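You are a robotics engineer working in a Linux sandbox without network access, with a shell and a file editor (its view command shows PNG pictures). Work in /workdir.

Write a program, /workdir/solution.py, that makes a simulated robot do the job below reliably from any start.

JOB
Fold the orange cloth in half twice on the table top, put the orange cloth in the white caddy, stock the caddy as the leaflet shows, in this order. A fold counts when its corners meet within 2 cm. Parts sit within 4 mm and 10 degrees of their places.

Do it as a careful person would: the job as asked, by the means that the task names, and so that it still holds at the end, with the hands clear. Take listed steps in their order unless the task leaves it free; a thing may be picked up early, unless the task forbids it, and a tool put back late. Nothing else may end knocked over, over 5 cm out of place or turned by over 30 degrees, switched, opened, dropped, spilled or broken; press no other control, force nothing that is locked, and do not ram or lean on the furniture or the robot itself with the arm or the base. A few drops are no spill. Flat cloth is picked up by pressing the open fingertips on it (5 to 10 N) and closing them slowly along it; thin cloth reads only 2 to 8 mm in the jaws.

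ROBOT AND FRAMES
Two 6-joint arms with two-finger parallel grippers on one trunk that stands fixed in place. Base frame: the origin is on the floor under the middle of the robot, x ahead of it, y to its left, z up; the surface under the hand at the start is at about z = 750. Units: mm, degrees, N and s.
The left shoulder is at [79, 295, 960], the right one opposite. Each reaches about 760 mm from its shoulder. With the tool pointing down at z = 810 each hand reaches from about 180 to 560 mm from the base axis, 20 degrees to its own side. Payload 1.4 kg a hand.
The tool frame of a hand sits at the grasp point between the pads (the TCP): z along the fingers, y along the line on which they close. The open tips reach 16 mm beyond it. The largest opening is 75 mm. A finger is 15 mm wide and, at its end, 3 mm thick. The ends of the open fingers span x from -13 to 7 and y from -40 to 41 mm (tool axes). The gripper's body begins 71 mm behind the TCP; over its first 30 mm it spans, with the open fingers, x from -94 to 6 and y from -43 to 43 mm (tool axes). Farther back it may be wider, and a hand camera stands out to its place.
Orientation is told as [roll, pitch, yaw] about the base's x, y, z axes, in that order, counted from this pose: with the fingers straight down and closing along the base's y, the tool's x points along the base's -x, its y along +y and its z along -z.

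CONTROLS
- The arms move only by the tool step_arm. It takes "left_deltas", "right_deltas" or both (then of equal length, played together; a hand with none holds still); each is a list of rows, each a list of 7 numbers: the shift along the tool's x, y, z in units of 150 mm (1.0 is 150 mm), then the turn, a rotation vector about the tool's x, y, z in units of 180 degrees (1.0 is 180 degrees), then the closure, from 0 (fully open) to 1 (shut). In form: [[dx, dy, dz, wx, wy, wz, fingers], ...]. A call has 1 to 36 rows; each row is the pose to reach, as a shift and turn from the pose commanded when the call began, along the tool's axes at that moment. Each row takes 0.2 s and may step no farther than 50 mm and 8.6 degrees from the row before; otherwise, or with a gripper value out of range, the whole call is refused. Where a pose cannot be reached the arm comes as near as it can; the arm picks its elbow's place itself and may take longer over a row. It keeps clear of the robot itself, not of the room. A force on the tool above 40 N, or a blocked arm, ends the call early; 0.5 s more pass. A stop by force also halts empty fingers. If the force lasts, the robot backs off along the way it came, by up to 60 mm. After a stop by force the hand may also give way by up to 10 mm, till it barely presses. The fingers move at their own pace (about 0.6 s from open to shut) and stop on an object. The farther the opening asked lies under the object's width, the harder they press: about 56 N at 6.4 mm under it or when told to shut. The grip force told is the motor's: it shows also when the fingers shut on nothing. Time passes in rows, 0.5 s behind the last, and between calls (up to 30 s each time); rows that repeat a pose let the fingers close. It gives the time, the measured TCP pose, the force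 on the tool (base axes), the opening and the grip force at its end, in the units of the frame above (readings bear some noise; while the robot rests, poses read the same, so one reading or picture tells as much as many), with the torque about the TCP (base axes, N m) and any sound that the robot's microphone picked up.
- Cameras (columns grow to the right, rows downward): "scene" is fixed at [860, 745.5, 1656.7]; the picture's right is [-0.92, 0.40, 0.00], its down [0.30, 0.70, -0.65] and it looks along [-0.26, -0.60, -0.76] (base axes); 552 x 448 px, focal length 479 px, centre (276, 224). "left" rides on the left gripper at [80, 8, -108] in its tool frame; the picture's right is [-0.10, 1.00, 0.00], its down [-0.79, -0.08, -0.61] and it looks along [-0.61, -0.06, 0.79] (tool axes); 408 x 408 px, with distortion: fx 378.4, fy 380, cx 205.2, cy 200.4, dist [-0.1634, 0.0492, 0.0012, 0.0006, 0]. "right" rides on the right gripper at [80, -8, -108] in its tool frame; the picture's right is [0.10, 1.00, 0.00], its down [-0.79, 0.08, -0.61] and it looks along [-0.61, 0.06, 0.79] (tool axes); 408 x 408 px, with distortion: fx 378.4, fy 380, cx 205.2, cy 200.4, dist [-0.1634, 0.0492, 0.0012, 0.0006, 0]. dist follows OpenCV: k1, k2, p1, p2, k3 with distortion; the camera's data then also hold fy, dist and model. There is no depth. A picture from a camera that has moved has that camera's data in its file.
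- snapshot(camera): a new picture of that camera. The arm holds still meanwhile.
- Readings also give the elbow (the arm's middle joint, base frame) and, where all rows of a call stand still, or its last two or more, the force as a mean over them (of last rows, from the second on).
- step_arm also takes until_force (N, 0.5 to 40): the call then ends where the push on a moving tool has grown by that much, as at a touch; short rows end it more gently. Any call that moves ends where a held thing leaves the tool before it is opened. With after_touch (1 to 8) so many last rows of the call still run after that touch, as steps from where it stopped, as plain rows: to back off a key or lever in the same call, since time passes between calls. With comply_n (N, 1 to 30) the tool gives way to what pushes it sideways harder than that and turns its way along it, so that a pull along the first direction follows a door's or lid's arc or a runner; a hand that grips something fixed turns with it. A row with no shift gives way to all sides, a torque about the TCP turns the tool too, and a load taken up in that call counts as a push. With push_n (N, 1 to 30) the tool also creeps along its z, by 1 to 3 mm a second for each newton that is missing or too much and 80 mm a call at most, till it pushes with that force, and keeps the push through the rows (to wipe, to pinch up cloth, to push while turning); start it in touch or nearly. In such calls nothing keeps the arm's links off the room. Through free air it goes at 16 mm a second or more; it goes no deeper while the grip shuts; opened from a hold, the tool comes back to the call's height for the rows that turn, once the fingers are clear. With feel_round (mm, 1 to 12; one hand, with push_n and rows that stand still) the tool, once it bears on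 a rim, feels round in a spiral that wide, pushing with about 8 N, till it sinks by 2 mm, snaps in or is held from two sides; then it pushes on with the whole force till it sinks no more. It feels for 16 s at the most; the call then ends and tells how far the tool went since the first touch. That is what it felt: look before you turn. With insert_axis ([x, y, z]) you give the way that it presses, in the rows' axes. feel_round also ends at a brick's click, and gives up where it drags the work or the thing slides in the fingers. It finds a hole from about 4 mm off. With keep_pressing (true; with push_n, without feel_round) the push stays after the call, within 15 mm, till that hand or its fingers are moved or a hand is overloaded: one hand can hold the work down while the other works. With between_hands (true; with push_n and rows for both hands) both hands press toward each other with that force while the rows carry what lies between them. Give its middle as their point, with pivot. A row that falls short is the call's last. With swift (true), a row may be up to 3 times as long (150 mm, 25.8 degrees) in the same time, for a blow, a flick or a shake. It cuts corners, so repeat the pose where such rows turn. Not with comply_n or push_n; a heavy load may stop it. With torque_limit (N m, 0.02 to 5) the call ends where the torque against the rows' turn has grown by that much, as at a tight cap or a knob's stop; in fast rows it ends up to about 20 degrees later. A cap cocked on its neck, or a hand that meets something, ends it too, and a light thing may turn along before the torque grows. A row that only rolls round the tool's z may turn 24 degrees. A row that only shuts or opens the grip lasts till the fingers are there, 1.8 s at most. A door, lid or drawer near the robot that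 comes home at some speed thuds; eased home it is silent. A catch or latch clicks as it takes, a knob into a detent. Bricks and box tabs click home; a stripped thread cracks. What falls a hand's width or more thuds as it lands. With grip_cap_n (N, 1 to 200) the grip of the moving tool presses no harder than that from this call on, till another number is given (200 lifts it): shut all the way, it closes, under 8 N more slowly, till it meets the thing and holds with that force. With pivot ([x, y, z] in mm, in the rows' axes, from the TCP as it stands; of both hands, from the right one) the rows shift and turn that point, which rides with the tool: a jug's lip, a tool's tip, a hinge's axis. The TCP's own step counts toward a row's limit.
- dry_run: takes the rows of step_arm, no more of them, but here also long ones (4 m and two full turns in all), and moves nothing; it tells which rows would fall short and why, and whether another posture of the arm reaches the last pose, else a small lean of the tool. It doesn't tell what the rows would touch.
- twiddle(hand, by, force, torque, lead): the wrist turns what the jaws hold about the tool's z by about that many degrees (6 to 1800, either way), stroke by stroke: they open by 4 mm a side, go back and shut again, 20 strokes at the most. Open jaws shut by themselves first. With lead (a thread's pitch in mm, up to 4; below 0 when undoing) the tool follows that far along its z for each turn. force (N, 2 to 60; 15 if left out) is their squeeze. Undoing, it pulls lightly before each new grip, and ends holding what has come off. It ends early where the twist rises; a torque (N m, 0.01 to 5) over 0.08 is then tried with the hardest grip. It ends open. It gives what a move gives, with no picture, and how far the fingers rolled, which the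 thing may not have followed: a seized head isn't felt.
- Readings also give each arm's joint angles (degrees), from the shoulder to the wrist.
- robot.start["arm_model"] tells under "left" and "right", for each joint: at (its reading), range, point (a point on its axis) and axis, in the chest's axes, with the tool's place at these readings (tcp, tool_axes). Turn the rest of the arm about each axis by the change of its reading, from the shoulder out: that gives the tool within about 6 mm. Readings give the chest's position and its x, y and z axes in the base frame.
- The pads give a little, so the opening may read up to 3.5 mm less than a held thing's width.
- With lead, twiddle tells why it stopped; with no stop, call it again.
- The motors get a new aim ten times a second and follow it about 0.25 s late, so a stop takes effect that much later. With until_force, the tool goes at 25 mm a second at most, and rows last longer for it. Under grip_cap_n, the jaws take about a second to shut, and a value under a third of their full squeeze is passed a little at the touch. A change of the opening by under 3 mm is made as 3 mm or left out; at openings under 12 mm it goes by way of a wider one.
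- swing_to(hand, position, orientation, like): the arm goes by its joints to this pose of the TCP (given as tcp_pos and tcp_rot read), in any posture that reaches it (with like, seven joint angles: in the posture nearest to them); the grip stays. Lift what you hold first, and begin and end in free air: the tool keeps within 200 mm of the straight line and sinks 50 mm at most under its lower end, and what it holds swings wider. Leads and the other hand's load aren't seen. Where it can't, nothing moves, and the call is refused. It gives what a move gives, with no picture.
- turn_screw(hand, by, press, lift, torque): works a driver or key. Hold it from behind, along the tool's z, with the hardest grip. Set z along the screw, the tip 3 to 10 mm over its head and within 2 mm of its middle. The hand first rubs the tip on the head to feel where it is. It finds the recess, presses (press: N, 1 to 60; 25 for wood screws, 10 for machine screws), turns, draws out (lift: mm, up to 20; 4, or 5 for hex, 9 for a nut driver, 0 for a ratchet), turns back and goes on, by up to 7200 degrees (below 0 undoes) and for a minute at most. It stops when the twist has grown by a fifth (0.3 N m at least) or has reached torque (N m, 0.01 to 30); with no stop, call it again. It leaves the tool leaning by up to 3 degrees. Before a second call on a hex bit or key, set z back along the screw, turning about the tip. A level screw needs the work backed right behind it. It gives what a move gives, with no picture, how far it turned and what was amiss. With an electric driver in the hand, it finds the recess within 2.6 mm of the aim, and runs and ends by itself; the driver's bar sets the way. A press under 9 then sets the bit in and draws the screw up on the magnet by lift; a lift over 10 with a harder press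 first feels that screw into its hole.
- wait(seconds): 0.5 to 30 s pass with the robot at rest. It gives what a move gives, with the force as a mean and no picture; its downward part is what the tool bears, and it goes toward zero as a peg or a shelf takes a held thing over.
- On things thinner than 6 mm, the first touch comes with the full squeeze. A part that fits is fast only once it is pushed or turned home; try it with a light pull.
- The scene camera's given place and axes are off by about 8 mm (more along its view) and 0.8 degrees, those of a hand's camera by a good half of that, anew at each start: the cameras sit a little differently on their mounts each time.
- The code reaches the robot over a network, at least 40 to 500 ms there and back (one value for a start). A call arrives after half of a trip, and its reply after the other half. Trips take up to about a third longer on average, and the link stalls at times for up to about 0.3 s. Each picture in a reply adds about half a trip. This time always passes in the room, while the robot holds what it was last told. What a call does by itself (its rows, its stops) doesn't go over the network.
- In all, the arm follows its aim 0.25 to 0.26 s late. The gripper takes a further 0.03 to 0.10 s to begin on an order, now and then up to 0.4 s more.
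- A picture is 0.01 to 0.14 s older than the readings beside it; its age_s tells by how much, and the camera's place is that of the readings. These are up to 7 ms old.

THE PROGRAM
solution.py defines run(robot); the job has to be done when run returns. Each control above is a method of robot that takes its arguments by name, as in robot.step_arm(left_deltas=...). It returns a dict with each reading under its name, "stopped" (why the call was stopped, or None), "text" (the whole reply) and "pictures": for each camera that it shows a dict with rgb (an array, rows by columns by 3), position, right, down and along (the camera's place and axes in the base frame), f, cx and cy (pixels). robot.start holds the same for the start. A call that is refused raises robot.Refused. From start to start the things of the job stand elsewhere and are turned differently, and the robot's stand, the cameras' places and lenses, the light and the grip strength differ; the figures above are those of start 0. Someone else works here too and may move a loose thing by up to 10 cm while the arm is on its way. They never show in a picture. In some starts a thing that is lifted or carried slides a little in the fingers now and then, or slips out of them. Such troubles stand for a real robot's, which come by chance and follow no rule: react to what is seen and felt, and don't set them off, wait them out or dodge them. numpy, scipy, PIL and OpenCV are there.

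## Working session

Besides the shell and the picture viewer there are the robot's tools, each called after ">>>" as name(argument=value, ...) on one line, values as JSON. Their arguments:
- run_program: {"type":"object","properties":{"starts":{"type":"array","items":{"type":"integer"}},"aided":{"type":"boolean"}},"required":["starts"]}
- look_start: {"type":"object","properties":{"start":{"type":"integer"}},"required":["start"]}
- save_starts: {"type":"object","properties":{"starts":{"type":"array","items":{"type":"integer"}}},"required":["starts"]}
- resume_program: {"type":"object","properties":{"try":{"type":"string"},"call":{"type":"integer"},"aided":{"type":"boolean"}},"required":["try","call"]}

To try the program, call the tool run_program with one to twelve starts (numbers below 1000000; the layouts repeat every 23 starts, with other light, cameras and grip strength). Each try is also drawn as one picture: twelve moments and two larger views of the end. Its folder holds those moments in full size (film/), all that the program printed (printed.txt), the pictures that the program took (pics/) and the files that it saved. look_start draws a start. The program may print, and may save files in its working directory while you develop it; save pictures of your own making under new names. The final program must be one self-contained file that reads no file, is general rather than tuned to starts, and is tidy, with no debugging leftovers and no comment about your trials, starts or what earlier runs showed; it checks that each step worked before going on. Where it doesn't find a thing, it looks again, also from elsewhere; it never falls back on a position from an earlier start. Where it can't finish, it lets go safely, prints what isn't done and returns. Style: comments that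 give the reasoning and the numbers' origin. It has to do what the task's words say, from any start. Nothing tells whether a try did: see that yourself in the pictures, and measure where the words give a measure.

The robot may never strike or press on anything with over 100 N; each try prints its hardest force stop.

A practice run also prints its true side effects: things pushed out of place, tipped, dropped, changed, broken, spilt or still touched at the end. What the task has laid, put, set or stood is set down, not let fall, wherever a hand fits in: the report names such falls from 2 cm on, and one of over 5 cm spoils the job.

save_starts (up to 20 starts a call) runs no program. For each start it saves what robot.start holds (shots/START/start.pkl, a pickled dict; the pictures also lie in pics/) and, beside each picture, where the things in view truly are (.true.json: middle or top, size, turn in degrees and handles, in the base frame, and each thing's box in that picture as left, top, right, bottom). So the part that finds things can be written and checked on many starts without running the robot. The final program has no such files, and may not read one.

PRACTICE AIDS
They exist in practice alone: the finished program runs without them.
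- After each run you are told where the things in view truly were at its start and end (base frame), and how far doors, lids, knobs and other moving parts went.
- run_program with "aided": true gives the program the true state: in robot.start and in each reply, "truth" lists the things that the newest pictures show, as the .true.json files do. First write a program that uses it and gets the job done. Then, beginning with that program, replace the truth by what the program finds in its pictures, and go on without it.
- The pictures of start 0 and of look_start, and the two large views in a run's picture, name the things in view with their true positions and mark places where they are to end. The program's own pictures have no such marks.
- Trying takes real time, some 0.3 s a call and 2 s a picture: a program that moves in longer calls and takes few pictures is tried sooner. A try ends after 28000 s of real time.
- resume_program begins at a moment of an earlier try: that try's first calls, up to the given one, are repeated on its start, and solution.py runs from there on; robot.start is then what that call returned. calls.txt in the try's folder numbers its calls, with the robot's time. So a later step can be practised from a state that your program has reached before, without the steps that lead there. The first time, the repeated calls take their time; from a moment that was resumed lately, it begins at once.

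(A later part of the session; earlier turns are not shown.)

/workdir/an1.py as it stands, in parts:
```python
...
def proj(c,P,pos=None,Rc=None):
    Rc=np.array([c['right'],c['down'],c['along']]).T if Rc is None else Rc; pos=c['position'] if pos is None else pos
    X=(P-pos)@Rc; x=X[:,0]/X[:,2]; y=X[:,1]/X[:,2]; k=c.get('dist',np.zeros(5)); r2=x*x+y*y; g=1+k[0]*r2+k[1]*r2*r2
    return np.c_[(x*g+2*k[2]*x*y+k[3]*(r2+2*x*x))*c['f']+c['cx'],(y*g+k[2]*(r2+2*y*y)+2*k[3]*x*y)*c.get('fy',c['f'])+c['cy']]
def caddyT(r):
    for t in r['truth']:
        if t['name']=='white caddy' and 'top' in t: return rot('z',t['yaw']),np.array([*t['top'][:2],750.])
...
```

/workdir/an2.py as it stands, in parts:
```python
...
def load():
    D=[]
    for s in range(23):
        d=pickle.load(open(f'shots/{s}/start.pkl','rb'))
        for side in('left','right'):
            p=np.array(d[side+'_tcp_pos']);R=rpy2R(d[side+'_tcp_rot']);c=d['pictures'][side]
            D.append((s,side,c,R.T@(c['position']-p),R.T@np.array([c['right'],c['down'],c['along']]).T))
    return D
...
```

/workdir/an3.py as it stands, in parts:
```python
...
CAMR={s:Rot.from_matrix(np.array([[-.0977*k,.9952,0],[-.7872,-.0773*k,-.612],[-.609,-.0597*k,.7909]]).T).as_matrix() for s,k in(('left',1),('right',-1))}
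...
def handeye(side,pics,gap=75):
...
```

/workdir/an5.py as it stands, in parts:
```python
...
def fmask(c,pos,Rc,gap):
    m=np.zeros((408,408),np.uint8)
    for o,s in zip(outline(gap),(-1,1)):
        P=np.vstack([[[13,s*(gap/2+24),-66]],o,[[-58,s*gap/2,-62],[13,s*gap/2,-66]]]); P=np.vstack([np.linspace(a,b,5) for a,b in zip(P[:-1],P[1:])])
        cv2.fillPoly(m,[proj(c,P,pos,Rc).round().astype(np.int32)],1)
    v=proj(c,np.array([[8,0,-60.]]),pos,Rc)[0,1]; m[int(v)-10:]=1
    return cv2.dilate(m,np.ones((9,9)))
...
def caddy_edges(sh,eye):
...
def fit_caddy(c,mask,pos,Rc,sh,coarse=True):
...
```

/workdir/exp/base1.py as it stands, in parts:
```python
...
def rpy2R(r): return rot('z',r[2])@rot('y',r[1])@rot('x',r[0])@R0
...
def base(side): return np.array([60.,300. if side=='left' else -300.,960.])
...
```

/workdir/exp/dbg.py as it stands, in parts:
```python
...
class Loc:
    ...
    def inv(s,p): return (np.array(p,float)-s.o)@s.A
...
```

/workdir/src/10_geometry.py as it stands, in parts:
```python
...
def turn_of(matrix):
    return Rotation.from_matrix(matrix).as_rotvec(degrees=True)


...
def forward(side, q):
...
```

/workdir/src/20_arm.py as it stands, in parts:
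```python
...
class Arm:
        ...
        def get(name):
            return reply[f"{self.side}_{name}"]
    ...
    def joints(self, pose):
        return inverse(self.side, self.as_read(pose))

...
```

>>> run_program(starts=[17,18,2], aided=true)

```text
start 17: the program ran to its end; ended at 201 s after 119 calls; force stops 0; side effects: none; picture: runs/010_start17/film.png
truly, at the start (base frame, mm): orange cloth middle [498.0, -82.0, 754.0], its own corners [[375.0, 41.0, 754.0], [376.0, -207.0, 753.0], [621.0, -190.0, 753.0], [616.0, 25.0, 753.0]], 97% lying open; white caddy top [513.0, 210.0, 754.0], turned -90.0 degrees; sealed blue spray middle [402.0, -267.0, 814.0], turned -135.0 degrees; small refill bottle middle [467.0, -237.0, 800.0], turned 64.0 degrees; small water bottle middle [417.0, -352.0, 800.0], turned -4.0 degrees; orange funnel middle [531.0, -246.0, 787.0], turned 12.0 degrees; neck brush middle [545.0, -311.0, 812.0], turned 12.0 degrees; kit board middle [474.0, -287.0, 769.0], turned -78.0 degrees; white caddy middle [541.0, 210.0, 768.0], turned -90.0 degrees; sponge middle [680.0, -160.0, 766.0]
truly, at the end (base frame, mm): orange cloth middle [498.0, -82.0, 754.0], its own corners [[375.0, 41.0, 754.0], [376.0, -207.0, 753.0], [621.0, -190.0, 753.0], [616.0, 25.0, 753.0]], 97% lying open; white caddy top [513.0, 210.0, 754.0], turned -90.0 degrees; sealed blue spray middle [402.0, -267.0, 814.0], turned -135.0 degrees; small refill bottle middle [467.0, -237.0, 800.0], turned 64.0 degrees; small water bottle middle [417.0, -352.0, 800.0], turned -4.0 degrees; orange funnel middle [531.0, -246.0, 787.0], turned 12.0 degrees; neck brush middle [545.0, -311.0, 812.0], turned 12.0 degrees; kit board middle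 [474.0, -287.0, 769.0], turned -78.0 degrees
truly, parts that move: black spray button slides from 0 (shut) to 6 (open) mm: -0 at the start, -0 to -0 on the way, -0 at the end; white spray button slides from 0 (shut) to 6 (open) mm: -0 at the start, -0 to -0 on the way, -0 at the end

start 18: the program ran to its end; ended at 133 s after 115 calls; force stops 0; side effects: none; picture: runs/010_start18/film.png
truly, at the start (base frame, mm): orange cloth middle [474.0, 5.0, 754.0], its own corners [[466.0, 179.0, 754.0], [300.0, -5.0, 753.0], [492.0, -158.0, 753.0], [634.0, 4.0, 753.0]], 98% lying open; white caddy top [688.0, 175.0, 754.0], turned -135.0 degrees; sealed blue spray middle [272.0, -198.0, 814.0], turned -25.0 degrees; small refill bottle middle [282.0, -72.0, 800.0], turned 171.0 degrees; small water bottle middle [244.0, -123.0, 800.0], turned 50.0 degrees; orange funnel middle [424.0, -204.0, 781.0], turned -110.0 degrees; neck brush middle [292.0, -240.0, 812.0], turned -53.0 degrees; wiping cloth middle [394.0, -378.0, 760.0], its own corners [[404.0, -325.0, 753.0], [512.0, -354.0, 753.0], [445.0, -422.0, 760.0], [262.0, -370.0, 767.0]], 65% lying open; bottle carton lid middle [533.0, -563.0, 878.0], turned to -0.0 degrees (shut 0.0, open 150.0); kit board middle [283.0, -165.0, 769.0], turned -143.0 degrees; bottle carton middle [541.0, -555.0, 814.0], turned -45.0 degrees; label middle [599.0, -369.0, 751.0], turned -45.0 degrees; sponge middle [545.0, -205.0, 766.0]
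truly, at the end (base frame, mm): orange cloth middle [474.0, 5.0, 754.0], its own corners [[466.0, 179.0, 754.0], [300.0, -5.0, 753.0], [492.0, -158.0, 753.0], [634.0, 4.0, 753.0]], 98% lying open; white caddy top [688.0, 175.0, 754.0], turned -135.0 degrees; sealed blue spray middle [272.0, -198.0, 814.0], turned -25.0 degrees; small refill bottle middle [282.0, -72.0, 800.0], turned 171.0 degrees; small water bottle middle [244.0, -123.0, 800.0], turned 50.0 degrees; orange funnel middle [424.0, -204.0, 781.0], turned -110.0 degrees; neck brush middle [292.0, -240.0, 812.0], turned -53.0 degrees; wiping cloth middle [394.0, -378.0, 760.0], its own corners [[404.0, -325.0, 753.0], [512.0, -354.0, 753.0], [445.0, -422.0, 760.0], [262.0, -370.0, 767.0]], 65% lying open; bottle carton lid middle [533.0, -563.0, 878.0], turned to -0.0 degrees (shut 0.0, open 150.0); kit board middle [283.0, -165.0, 769.0], turned -143.0 degrees; bottle carton middle [541.0, -555.0, 814.0], turned -45.0 degrees; label middle [599.0, -369.0, 751.0], turned -45.0 degrees
truly, parts that move: bottle carton lid turns from 0 (shut) to 150 (open) degrees: -0 at the start, -0 to -0 on the way, -0 at the end; black spray button slides from 0 (shut) to 6 (open) mm: -0 at the start, -0 to -0 on the way, -0 at the end; white spray button slides from 0 (shut) to 6 (open) mm: -0 at the start, -0 to -0 on the way, -0 at the end

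start 2: the program ran to its end; ended at 159 s after 119 calls; force stops 0; side effects: none; picture: runs/010_start2/film.png
truly, at the start (base frame, mm): orange cloth middle [500.0, 116.0, 754.0], its own corners [[505.0, 290.0, 754.0], [326.0, 118.0, 753.0], [507.0, -48.0, 753.0], [660.0, 104.0, 753.0]], 97% lying open; table top top [885.0, 36.0, 750.0], turned -45.0 degrees; white caddy top [723.0, 281.0, 754.0], turned -135.0 degrees; sealed blue spray middle [324.0, -83.0, 814.0], turned -50.0 degrees; small refill bottle middle [266.0, -46.0, 800.0], turned -121.0 degrees; small water bottle middle [306.0, -7.0, 800.0], turned -50.0 degrees; orange funnel middle [310.0, 51.0, 781.0], turned 35.0 degrees; neck brush middle [368.0, -138.0, 812.0], turned -50.0 degrees; kit board middle [354.0, -64.0, 769.0], turned -140.0 degrees; wiping cloth middle [429.0, -272.0, 760.0], its own corners [[439.0, -219.0, 753.0], [548.0, -249.0, 753.0], [480.0, -316.0, 760.0], [297.0, -264.0, 767.0]], 65% lying open; sponge middle [580.0, -99.0, 766.0]; label middle [635.0, -263.0, 751.0], turned -45.0 degrees; small funnel middle [665.0, -7.0, 784.0], turned -45.0 degrees; label middle [659.0, -239.0, 751.0], turned -45.0 degrees; bottle carton lid middle [569.0, -457.0, 878.0], turned to -0.0 degrees (shut 0.0, open 150.0); black spray button middle [740.0, -101.0, 863.0], slid to -0.0 (shut 0.0, open 6.0)
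truly, at the end (base frame, mm): orange cloth middle [500.0, 116.0, 754.0], its own corners [[505.0, 290.0, 754.0], [326.0, 118.0, 753.0], [507.0, -48.0, 753.0], [660.0, 104.0, 753.0]], 97% lying open; white caddy top [723.0, 281.0, 754.0], turned -135.0 degrees; sealed blue spray middle [324.0, -83.0, 814.0], turned -50.0 degrees; small refill bottle middle [266.0, -46.0, 800.0], turned -121.0 degrees; small water bottle middle [306.0, -7.0, 800.0], turned -50.0 degrees; orange funnel middle [310.0, 51.0, 781.0], turned 35.0 degrees; neck brush middle [368.0, -138.0, 812.0], turned -50.0 degrees; bottle carton lid middle [569.0, -457.0, 878.0], turned to -0.0 degrees (shut 0.0, open 150.0); wiping cloth middle [429.0, -272.0, 760.0], its own corners [[439.0, -219.0, 753.0], [548.0, -249.0, 753.0], [480.0, -316.0, 760.0], [297.0, -264.0, 767.0]], 65% lying open; bottle carton middle [576.0, -449.0, 814.0], turned -45.0 degrees; kit board middle [354.0, -64.0, 769.0], turned -140.0 degrees
truly, parts that move: bottle carton lid turns from 0 (shut) to 150 (open) degrees: -0 at the start, -0 to -0 on the way, -0 at the end; black spray button slides from 0 (shut) to 6 (open) mm: -0 at the start, -0 to -0 on the way, -0 at the end; white spray button slides from 0 (shut) to 6 (open) mm: -0 at the start, -0 to -0 on the way, -0 at the end
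```

```bash
cd /workdir && cat > an6.py <<'EOF'
from an5 import *
sh=np.array([-95.7,-46.7,4.2,60.1,104.0,15.8,18.4,18.4,6.2,6.7,2.6,126.2,36,22,3.5,1.8,125,-97.1,125,98,154.])
D=[]
for run in ['010_start17','010_start18','010_start2']:
    log=pickle.load(open(f'runs/{run}/log.pkl','rb'))
    A,o=caddyT(log[0][1])
    for side in('left','right'):
        LL=[l for l in log if l[0]==side]
        hp,w,e,sc=handeye(side,[l[1]['pictures'][side] for l in LL[:6]]);hR=CAMR[side]@Rot.from_rotvec(np.radians(w)).as_matrix()
        print(run,side,hp,w)
        for cam,r,rd in LL:
            c=r['pictures'][cam]; Rt=rpy2R(rd[side+'_tcp_rot']);pt=np.array(rd[side+'_tcp_pos'])
            d=dict(run=run,side=side,c=c,A=A,o=o,hp=hp,hR=hR,rd=rd,Rt=Rt,pt=pt,mask=fmask(c,hp,hR,75),pos=A.T@(pt+Rt@hp-o),R=A.T@Rt@hR)
            for it in range(2): d['pos'],d['R'],d['tg'],d['n'],d['wt'],d['e'],d['cov']=fit_caddy(d['c'],d['mask'],d['pos'],d['R'],sh,it==0)
            R1=A@d['R']@hR.T;p1=A@d['pos']+o-R1@hp;d['true']=(p1,R1); q=joints(side,rd[side+'_joint angles']); d['q']=q; Pl=rot('z',q[0])
            d['P']=caddy_edges(sh,d['pos'])[0]
            if run[-2:]=='17': print('  dp',Pl.T@(p1-pt),'dr',Pl.T@np.degrees(Rot.from_matrix(R1@Rt.T).as_rotvec()),'q',q.round(),'ld',rd['lead'].round().astype(int),'e',np.median(abs(d['e'][d['wt']>.3])).round(2),(d['wt']>.3).sum(),d['cov'][:3].max().round(1))
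            D.append(d)
pickle.dump(D,open('tmp/D2.pkl','wb'))
EOF
python3 an6.py; cat > an7.py <<'EOF'
exec(open('src/10_geometry.py').read()); import pickle
np.set_printoptions(suppress=True,precision=2,linewidth=200)
def jac(side,q):
    p,R=forward(side,q); J=[]
    for j in range(6):
        p1,R1=forward(side,q+np.eye(6)[j]*.01); J.append(np.r_[(p1-p)/1000/np.radians(.01),turn_of(R1@R.T)/.01])
    return np.array(J).T
for run in ['010_start17','010_start18','010_start2']:
  for side in('left','right'):
    JL=[j for j in pickle.load(open(f'runs/{run}/joints.pkl','rb')) if j['side']==side]
    tau=np.array([jac(side,j['q']).T@np.r_[j['F'],j['T']] for j in JL]); dq=np.array([j['qc']-j['q'] for j in JL]); ld=np.array([j['lead'] for j in JL]); tr=np.array([abs(j['q']-j['qb']) for j in JL])
    K=[np.polyfit(dq[:,k],tau[:,k],1) for k in range(6)]
    print(run,side,'K',np.array(K)[:,0],'off',np.array(K)[:,1],'res',np.array([np.std(tau[:,k]-np.polyval(K[k],dq[:,k])) for k in range(6)]))
    print('   play',np.array([np.polyfit(ld[tr[:,k]>2,k],dq[tr[:,k]>2,k],1) for k in range(6)]).T.ravel(),'sd',np.array([np.std((dq[:,k]*ld[:,k])[tr[:,k]>2]) for k in range(6)]))
EOF
python3 an7.py; grep "^go" runs/010_start18/log.txt | cut -c1-70 | head -24
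```

```text
010_start17 left [  70.4    6.3 -100.5] [-0.7  0.3  0.4]
  dp [-0.9  4.7  0.3] dr [ 0.8  1.8 -3.8] q [-22.  20.  75.  71.  83. -40.] ld [-1  1 -1  1 -1 -1] e 0.22 115 1.0
  dp [-1.  -0.5 -0.9] dr [ 1.7  1.7 -3.8] q [ -7.  23.  92.  44.  89. -39.] ld [ 1  1  1 -1  1 -1] e 0.23 107 1.0
  dp [ 0.7  4.3 -0.7] dr [ 0.9  1.2 -3.7] q [-10.  22.  73.  75.  93. -34.] ld [-1  1 -1  1  1  1] e 0.24 114 1.1
  dp [-1.1  1.3 -4.7] dr [ 2.6  1.8 -3.2] q [-22.   8. 128.   7.  81. -64.] ld [ 1 -1  0  1  1  1] e 0.21 104 1.1
  dp [-0.8  3.1  0.5] dr [ 1.6  2.8 -3.2] q [-23.   9. 119.  28.  69. -33.] ld [-1  1 -1  1 -1  1] e 0.17 93 1.0
  dp [-1.3  1.5 -2.1] dr [ 1.5  1.  -4.1] q [ -8.  16.  97.  47.  93. -47.] ld [ 1  1 -1  1  1 -1] e 0.22 109 0.7
  dp [-1.4  4.4 -0.3] dr [ 1.2  2.2 -3.6] q [-23.  16. 103.  45.  77. -48.] ld [-1 -1  1 -1  1  1] e 0.23 109 0.5
  dp [ 1.1  1.4 -0.8] dr [ 0.7  1.  -4.1] q [ -2.  36.  58.  79.  99. -11.] ld [ 1  1 -1  1  1  1] e 0.14 107 1.0
  dp [ 0.5  1.8 -2. ] dr [ 1.8  1.  -3.4] q [ -4. -17. 117.  56.  97. -18.] ld [-1 -1  1 -1 -1 -1] e 0.15 147 0.7
  dp [-1.5  1.9 -3.6] dr [ 2.3  2.8 -3. ] q [-24.  -2. 141.   4.  68. -83.] ld [-1 -1  0 -1 -1 -1] e 0.24 112 0.9
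  dp [-1.6  2.1 -2.8] dr [ 1.5  0.7 -3.9] q [ -9.   7.  81.  74.  95. -34.] ld [ 1  1 -1  1  1  1] e 0.15 130 1.3
  dp [-0.2  0.4 -1.1] dr [ 1.3  0.9 -3.9] q [ -2.  23.  93.  48.  99. -17.] ld [ 1  1  1 -1  1  1] e 0.21 103 0.6
  dp [ 1.   2.1 -0.1] dr [ 0.9  2.  -4.1] q [-16.  16.  82.  73.  83. -17.] ld [ 1 -1  1  1  1 -1] e 0.24 131 0.9
  dp [-0.7  3.5 -1.7] dr [ 1.1  2.1 -3.7] q [-26.  15.  79.  72.  79. -60.] ld [-1 -1 -1 -1 -1 -1] e 0.13 128 0.9
  dp [ 0.5  1.7 -0.4] dr [ 2.1  2.4 -3.5] q [-23.  16. 109.  28.  79. -24.] ld [ 1  1  1 -1  1  1] e 0.19 85 1.2
  dp [ 1.9 -0.2  0.7] dr [ 1.   1.7 -4. ] q [-9. 28. 66. 78. 87.  3.] ld [ 1  1 -1  1  1  1] e 0.13 120 0.9
010_start17 right [ 73.8  -6.7 -99.4] [-0.1 -0.1 -0.3]
  dp [ 1.2 -5.  -5. ] dr [-1.7  0.7  0.2] q [40. 54. 48. 53. 76. 25.] ld [ 1  1 -1  1  1  1] e 0.16 114 0.5
  dp [-0.6  3.3 -2.2] dr [-1.5  0.  -0.2] q [  1.  -8. 128.  30.  44. -79.] ld [-1 -1  1  1 -1 -1] e 0.22 137 1.1
  dp [ 0.7 -2.4 -4.2] dr [-1.9  0.9 -0.2] q [ 46.  30.  87.  28.  85. -50.] ld [ 1  1 -1  1  1  1] e 0.13 97 1.7
  dp [-0.5 -5.1 -4.6] dr [-1.6  1.2  0.2] q [ 64.  22.  98.  30. 116.  30.] ld [ 0 -1  1  1  1 -1] e 0.22 141 0.6
  dp [ 0.3  1.7 -2.7] dr [-1.7  0.4 -0.3] q [ 21.  33.  98.   8.  50. -54.] ld [-1  1 -1  1 -1 -1] e 0.14 133 0.6
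  dp [ 0.1  0.6 -3.2] dr [-1.8  0.4 -0.3] q [ 22.  33.  77.  46.  61. -92.] ld [ 1  1 -1  1  1 -1] e 0.16 141 0.6
  dp [ 1.7 -4.2 -6.3] dr [-2.   0.8 -0.3] q [ 50.   7. 118.  15.  86. -11.] ld [ 1 -1 -1  1 -1 -1] e 0.16 100 1.0
  dp [ 1.7 -1.1 -5.1] dr [-1.7  0.5  0.4] q [34. 47. 61. 43. 68. 12.] ld [-1  1 -1  1 -1  1] e 0.14 120 0.6
  dp [-0.4 -1.  -5.5] dr [-1.9  1.  -0.2] q [ 42.  39.  72.  38.  83. -69.] ld [ 1 -1  1 -1  1 -1] e 0.13 121 0.5
  dp [ 0.9  2.2 -4.3] dr [-1.7  0.5  0. ] q [ 20.  25.  95.  29.  52. -22.] ld [-1 -1  1 -1 -1 -1] e 0.23 138 0.7
  dp [ 1.1 -3.8 -3.6] dr [-1.7  1.  -0.2] q [ 50. -12. 138.   6. 100.  12.] ld [ 1 -1  1  1  1  1] e 0.2 140 0.8
  dp [-1.2  4.9 -3.7] dr [-1.5  0.  -0.3] q [  8.   1. 111.  33.  52. -98.] ld [-1  1 -1  1 -1 -1] e 0.14 137 1.0
  dp [ 2.1 -1.5 -3.4] dr [-1.7  0.4 -0.1] q [26. 20. 98. 34. 59. -8.] ld [ 0  1  1  0  1 -1] e 0.18 131 0.6
  dp [ 0.8 -1.6 -6. ] dr [-1.9  0.9 -0.1] q [ 58.  10.  92.  45. 110. -14.] ld [ 1  1 -1  1  1 -1] e 0.14 141 1.0
  dp [ 0.9 -0.7 -4.9] dr [-1.9  0.7  0.4] q [49. 24. 70. 56. 92. -6.] ld [-1  1 -1  1 -1  1] e 0.14 144 0.8
  dp [ 0.4  3.3 -2. ] dr [-1.7  0.4  0. ] q [ 20.  27.  99.  19.  67. -74.] ld [-1  1  1  1  1  1] e 0.14 132 0.8
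010_start18 left [  81.3    5.2 -106.7] [ 0.1  0.  -0.2]
010_start18 right [  82.8   -9.9 -103.2] [-0.1 -0.1  0. ]
010_start2 left [  77.8    5.9 -108. ] [-0.1  0.3  0.1]
010_start2 right [  79.8   -5.7 -103.5] [ 0.1 -0.1 -0.2]
010_start17 left K [-0.16  0.01 -0.46  0.17  0.01 -0.03] off [ 0.06  0.07  0.01  0.11 -0.05  0.02] res [0.21 0.28 0.31 0.32 0.09 0.06]
   play [ 0.51  1.05  1.07  1.57  1.08  1.16  0.02  0.13 -0.28  0.07 -0.13  0.04] sd [0.1  0.29 0.41 0.49 0.37 0.32]
010_start17 right K [-0.28  0.11 -0.52  0.15  0.01 -0.03] off [ 0.06  0.04 -0.04  0.03 -0.01  0.01] res [0.29 0.28 0.35 0.45 0.13 0.07]
   play [ 0.42  1.17  1.06  1.24  1.2   1.28  0.02 -0.05 -0.19  0.03 -0.02 -0.06] sd [0.1  0.26 0.33 0.36 0.43 0.42]
010_start18 left K [-0.1   0.17 -0.6   0.29  0.   -0.06] off [-0.03  0.12  0.06  0.05  0.02  0.01] res [0.23 0.31 0.39 0.43 0.09 0.06]
   play [ 0.31  1.23  1.19  1.46  1.13  1.16 -0.01 -0.04 -0.12  0.04  0.02 -0.04] sd [0.09 0.39 0.51 0.69 0.3  0.31]
010_start18 right K [-0.41  0.2  -0.72  0.37  0.02 -0.05] off [-0.    0.23  0.01  0.18 -0.02 -0.02] res [0.26 0.44 0.38 0.35 0.1  0.06]
   play [ 0.45  1.23  1.05  1.39  0.85  1.1   0.   -0.09 -0.1  -0.08 -0.02 -0.05] sd [0.08 0.35 0.52 0.41 0.27 0.3 ]
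010_start2 left K [-0.22  0.08 -0.55  0.25  0.04 -0.03] off [ 0.01  0.08 -0.06  0.05  0.01  0.01] res [0.27 0.35 0.28 0.41 0.09 0.05]
   play [ 0.55  1.35  1.38  1.48  1.24  1.34  0.01 -0.07 -0.21 -0.1  -0.   -0.05] sd [0.17 0.29 0.34 0.54 0.54 0.4 ]
010_start2 right K [ 0.09  0.16 -0.62  0.26 -0.04 -0.02] off [-0.12 -0.06 -0.12 -0.06  0.04  0.01] res [0.27 0.39 0.39 0.56 0.1  0.06]
   play [ 0.4   1.19  1.03  1.34  0.98  1.14  0.05  0.13 -0.09 -0.09  0.1  -0.02] sd [0.15 0.46 0.69 0.47 0.38 0.28]
go l [447.3 110.3 976.2] e [-0.  -2.  -1.7] [-0.1 -0.  -0.6] F [-2.1  
go l [447.3 110.3 976.2] e [-0.4  1.5  0.6] [0.2 0.3 0.1] F [-1.8  0.4
go l [447.3 110.3 976.2] e [ 0.5 -0.4 -2.4] [-0.1 -0.1  0. ] F [ 1.3 -
go l [603.   78.8 927.3] e [-0.8  0.2 -1.3] [ 0.3  0.  -0.6] F [-4.3  
go l [391.2  15.5 899.8] e [-1.6  0.9 -4.8] [ 1.   0.9 -1. ] F [ 2.3 -
go l [529.  239.9 944.1] e [ 5.7 -0.1  1.8] [-0.1 -0.7  0.6] F [-3.8 -
go l [529.  239.9 944.1] e [-4.   0.  -3.9] [-0.1  1.2 -0.6] F [ 2.5 -
go l [529.  239.9 944.1] e [ 0.4  0.4 -2. ] [0.3 0.3 0.5] F [3.9 0.4 1
go l [ 419.9  208.8 1034.9] e [ 2.1 -0.2  1. ] [ 0.  -0.4 -0.1] F [ 0.
go l [574.4 170.8 926.7] e [-1.   0.5 -1.6] [0.2 0.4 0. ] F [-2.5  1. 
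go l [517.7  22.9 920.3] e [-0.8 -3.8  1.6] [-0.5 -0.1 -1. ] F [-2.5  
go l [517.7  22.9 920.3] e [-2.   1.6  0.9] [0.2 0.4 0.2] F [-2.8  1.8
go l [517.7  22.9 920.3] e [ 1.5 -0.2  0.1] [ 0.2 -0.2 -0. ] F [0.7 0.
go l [538.  238.1 890.8] e [ 0.5 -0.8 -0.4] [-0.3  0.4  0.5] F [ 0.4 -
go l [534.5 123.7 936.1] e [1.6 2.3 1. ] [ 0.2 -0.2 -0. ] F [-2.9  1.4
go l [436.1 163.4 933.3] e [ 0.1  0.3 -0.4] [-0.1  0.1 -0.5] F [ 1.5 -
go l [441.7 196.4 961. ] e [-1.2  0.3 -0. ] [0.1 0.5 0.4] F [ 2.   0.1
go l [527.6  17.8 968. ] e [ 4.7 -5.2  0.4] [-0.9 -1.4 -0.4] F [-3.   
go l [393.1 160.6 954.4] e [-0.8  1.1 -0.6] [0.3 0.2 0.5] F [ 1.  -0.2
go l [393.1 160.6 954.4] e [-1.3 -0.8 -0.2] [-0.1  0.2 -0.8] F [ 1.7 -
go l [393.1 160.6 954.4] e [ 0.   0.2 -0.6] [0.1 0.4 0.5] F [-2.3  1.2
go l [351.5  78.5 972.7] e [-0.5 -0.1  0.4] [ 0.3  0.4 -0.2] F [-1.   
go l [ 326.5  108.2 1008.7] e [-1.8  1.1  0.6] [ 0.2  0.5 -0.3] F [ 1.
go l [ 330.7  109.4 1004.9] e [-1.3  0.7  0.4] [ 0.   0.4 -0.3] F [ 0.
```

```bash
cd /workdir && cat > an8.py <<'EOF'
from an5 import *
np.set_printoptions(suppress=True,precision=1,linewidth=220)
D=pickle.load(open('tmp/D2.pkl','rb'))
def T(v): return cv2.Rodrigues(np.radians(v))[0]
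# information matrix of every fitted pose (about the TCP), floor added
for d in D:
    p1,R1=d['true']; A,o=d['A'],d['o']
    def f(x):
        R=T(x[3:])@R1; return ((proj(d['c'],d['P']@A.T+o,p1+x[:3]+R@d['hp'],R@d['hR'])-d['tg'])*d['n']).sum(1)*d['wt']*(abs(d['e'])<1)
    J=np.array([(f(np.eye(6)[k]*.01)-f(np.zeros(6)))/.01 for k in range(6)]).T
    C=np.linalg.inv(J.T@J)*.5**2+np.diag([.3,.3,.3,.04,.04,.04])**2; d['Wt']=np.linalg.cholesky(np.linalg.inv(C)).T
def grav(side,q):
    a=np.radians([q[1],q[1]+q[2]-BEND,q[1]+q[2]+q[3]]); s=np.sin(a); R=fk(side,q)[1]; Pl=rot('z',q[0]); w=(Pl.T@R@vec3(20,0,90))
    g4=(74*s[2]*1.2+w[0])/160; g3=(252*s[1]*2+g4*160)/650; g2=(264*s[0]*3.5+g3*650)/1200
    return np.array([0,g2,g3,g4,w[1]/90,0])
def vec3(*a): return np.array(a,float)
def model(d,P):
    side=d['side']; q=ik(side,d['pt'],d['Rt']); g=lambda k,n=3: P.get(k,np.zeros(n))
    q2=q+g('dq',6)+g('back',6)*d['rd']['lead']+g('sag',6)*grav(side,q)+g('scale',6)*(q-np.array([0,30,80,45,90,0]))/60
    p,R=fk(side,q2); Pl=rot('z',q[0])
    p=p+R@g('toolp')+Pl@g('shift')+g('basep'); R=T(Pl@g('skew'))@R@T(g('toolr'))
    B=T(g('baser')); p=base(side)+B@(p-base(side)); return p,B@R
PRI=dict(dq=(6,2),back=(6,.5),sag=(6,1),scale=(6,1),toolp=(3,5),shift=(3,5),basep=(3,5),skew=(3,4),toolr=(3,3),baser=(3,1))
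def fit(DD,keys):
    n=[PRI[k][0] for k in keys]; sg=np.concatenate([[PRI[k][1]]*PRI[k][0] for k in keys])
    un=lambda x: dict(zip(keys,np.split(x,np.cumsum(n)[:-1])))
    def err(d,x):
        p,R=model(d,un(x)); return np.r_[p-d['true'][0],np.degrees(cv2.Rodrigues(R@d['true'][1].T)[0].ravel())]
    r=least_squares(lambda x:np.r_[np.concatenate([d['Wt']@err(d,x) for d in DD]),x/sg],np.zeros(sum(n)),loss='soft_l1',f_scale=3,max_nfev=12)
    E=np.array([err(d,r.x) for d in DD]); return un(r.x),np.sqrt((E[:,:3]**2).sum(1).mean()),np.sqrt((E[:,3:]**2).sum(1).mean()),r.cost
G=[[d for d in D if d['run']==r and d['side']==s] for r in sorted({d['run'] for d in D}) for s in('left','right')]
if __name__=='__main__':
  for keys in (['skew','shift'],['dq','toolp','toolr'],['dq','toolp','toolr','sag'],['dq','toolp','toolr','back'],['dq','toolp','toolr','sag','back'],['dq','toolp','toolr','sag','back','basep','baser'],['dq','toolp','toolr','sag','back','scale'],['dq','toolp','toolr','sag','back','skew','shift']):
    R=[fit(g,keys) for g in G]; print(keys,np.array([r[1] for r in R]),np.array([r[2]*10 for r in R]),np.array([r[3] for r in R]).round())
    if keys[-1]=='back' and len(keys)==5:
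        for r in R: print('     ',{k:v.round(1).tolist() for k,v in r[0].items()})
EOF
python3 an8.py
```

```text
['skew', 'shift'] [2.7 3.5 3.7 3.2 3.  4.1] [9.1 4.6 6.9 6.1 4.3 3.8] [776. 588. 685. 701. 509. 528.]
['dq', 'toolp', 'toolr'] [1.8 2.7 2.8 3.3 2.2 2.6] [2.6 3.4 2.6 3.8 2.4 3.3] [174. 364. 240. 342. 214. 319.]
['dq', 'toolp', 'toolr', 'sag'] [1.7 2.7 2.5 3.1 2.  2.5] [2.7 3.2 2.9 3.4 2.4 3.3] [149. 348. 209. 265. 203. 310.]
['dq', 'toolp', 'toolr', 'back'] [1.5 2.3 2.3 3.2 1.8 2.1] [1.9 3.2 2.4 3.6 2.3 3. ] [ 72. 197. 147. 225.  99. 181.]
['dq', 'toolp', 'toolr', 'sag', 'back'] [1.3 2.4 2.1 2.8 1.7 2.1] [2.1 3.  2.8 3.1 2.2 3. ] [ 54. 185. 108. 186.  91. 163.]
      {'dq': [-0.3, 1.3, -1.4, 1.3, -0.5, 1.3], 'toolp': [-2.2, 1.1, -0.6], 'toolr': [0.1, 0.3, 2.6], 'sag': [0.0, -0.4, 0.5, 0.1, -0.3, -0.0], 'back': [-0.2, -0.0, 0.0, -0.0, -0.1, -0.1]}
      {'dq': [0.1, 0.2, -0.1, 0.5, 1.2, -0.3], 'toolp': [-2.7, -0.6, 2.5], 'toolr': [0.2, 0.2, -0.6], 'sag': [-0.0, 0.2, -0.2, 0.7, 0.2, -0.0], 'back': [-0.2, -0.1, -0.1, -0.1, -0.0, -0.1]}
      {'dq': [-0.1, 1.4, -0.7, 1.9, -0.6, 0.7], 'toolp': [-2.2, -0.0, 3.0], 'toolr': [0.1, -0.1, 1.5], 'sag': [0.0, -0.4, -0.7, 0.7, -0.1, 0.0], 'back': [-0.2, -0.0, -0.0, -0.1, -0.1, -0.1]}
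      {'dq': [0.4, -1.4, 2.1, -2.7, -0.2, -0.3], 'toolp': [0.7, 1.3, -0.7], 'toolr': [-0.1, -0.6, -1.0], 'sag': [-0.0, 0.6, -0.5, 0.0, 0.6, 0.0], 'back': [-0.2, -0.1, -0.1, -0.0, -0.1, -0.1]}
      {'dq': [0.5, 0.4, -0.8, 0.2, 1.1, 0.2], 'toolp': [-1.3, -0.1, -1.0], 'toolr': [0.1, -0.1, 0.7], 'sag': [-0.0, -0.0, 0.8, 0.2, 0.1, -0.0], 'back': [-0.2, -0.1, -0.0, 0.0, -0.0, -0.1]}
      {'dq': [-0.9, 0.9, -0.4, 1.6, -1.1, -0.2], 'toolp': [-2.7, -0.9, 3.0], 'toolr': [-0.2, -0.0, -0.1], 'sag': [-0.0, -0.0, -0.2, 0.7, -0.1, -0.0], 'back': [-0.2, -0.1, 0.0, -0.0, -0.1, -0.1]}
['dq', 'toolp', 'toolr', 'sag', 'back', 'basep', 'baser'] [1.  1.3 1.9 1.5 1.1 1.5] [1.6 1.5 2.5 1.8 1.4 1.7] [24. 45. 83. 51. 41. 53.]
['dq', 'toolp', 'toolr', 'sag', 'back', 'scale'] [1.3 2.2 2.  2.1 1.6 1.9] [2.1 2.6 2.8 2.9 2.  2.9] [ 44. 156.  87. 137.  75. 149.]
['dq', 'toolp', 'toolr', 'sag', 'back', 'skew', 'shift'] [1.2 1.7 1.7 1.5 1.6 2.1] [1.8 2.4 1.9 1.9 2.  2.6] [ 40.  99.  70.  64.  73. 124.]
```

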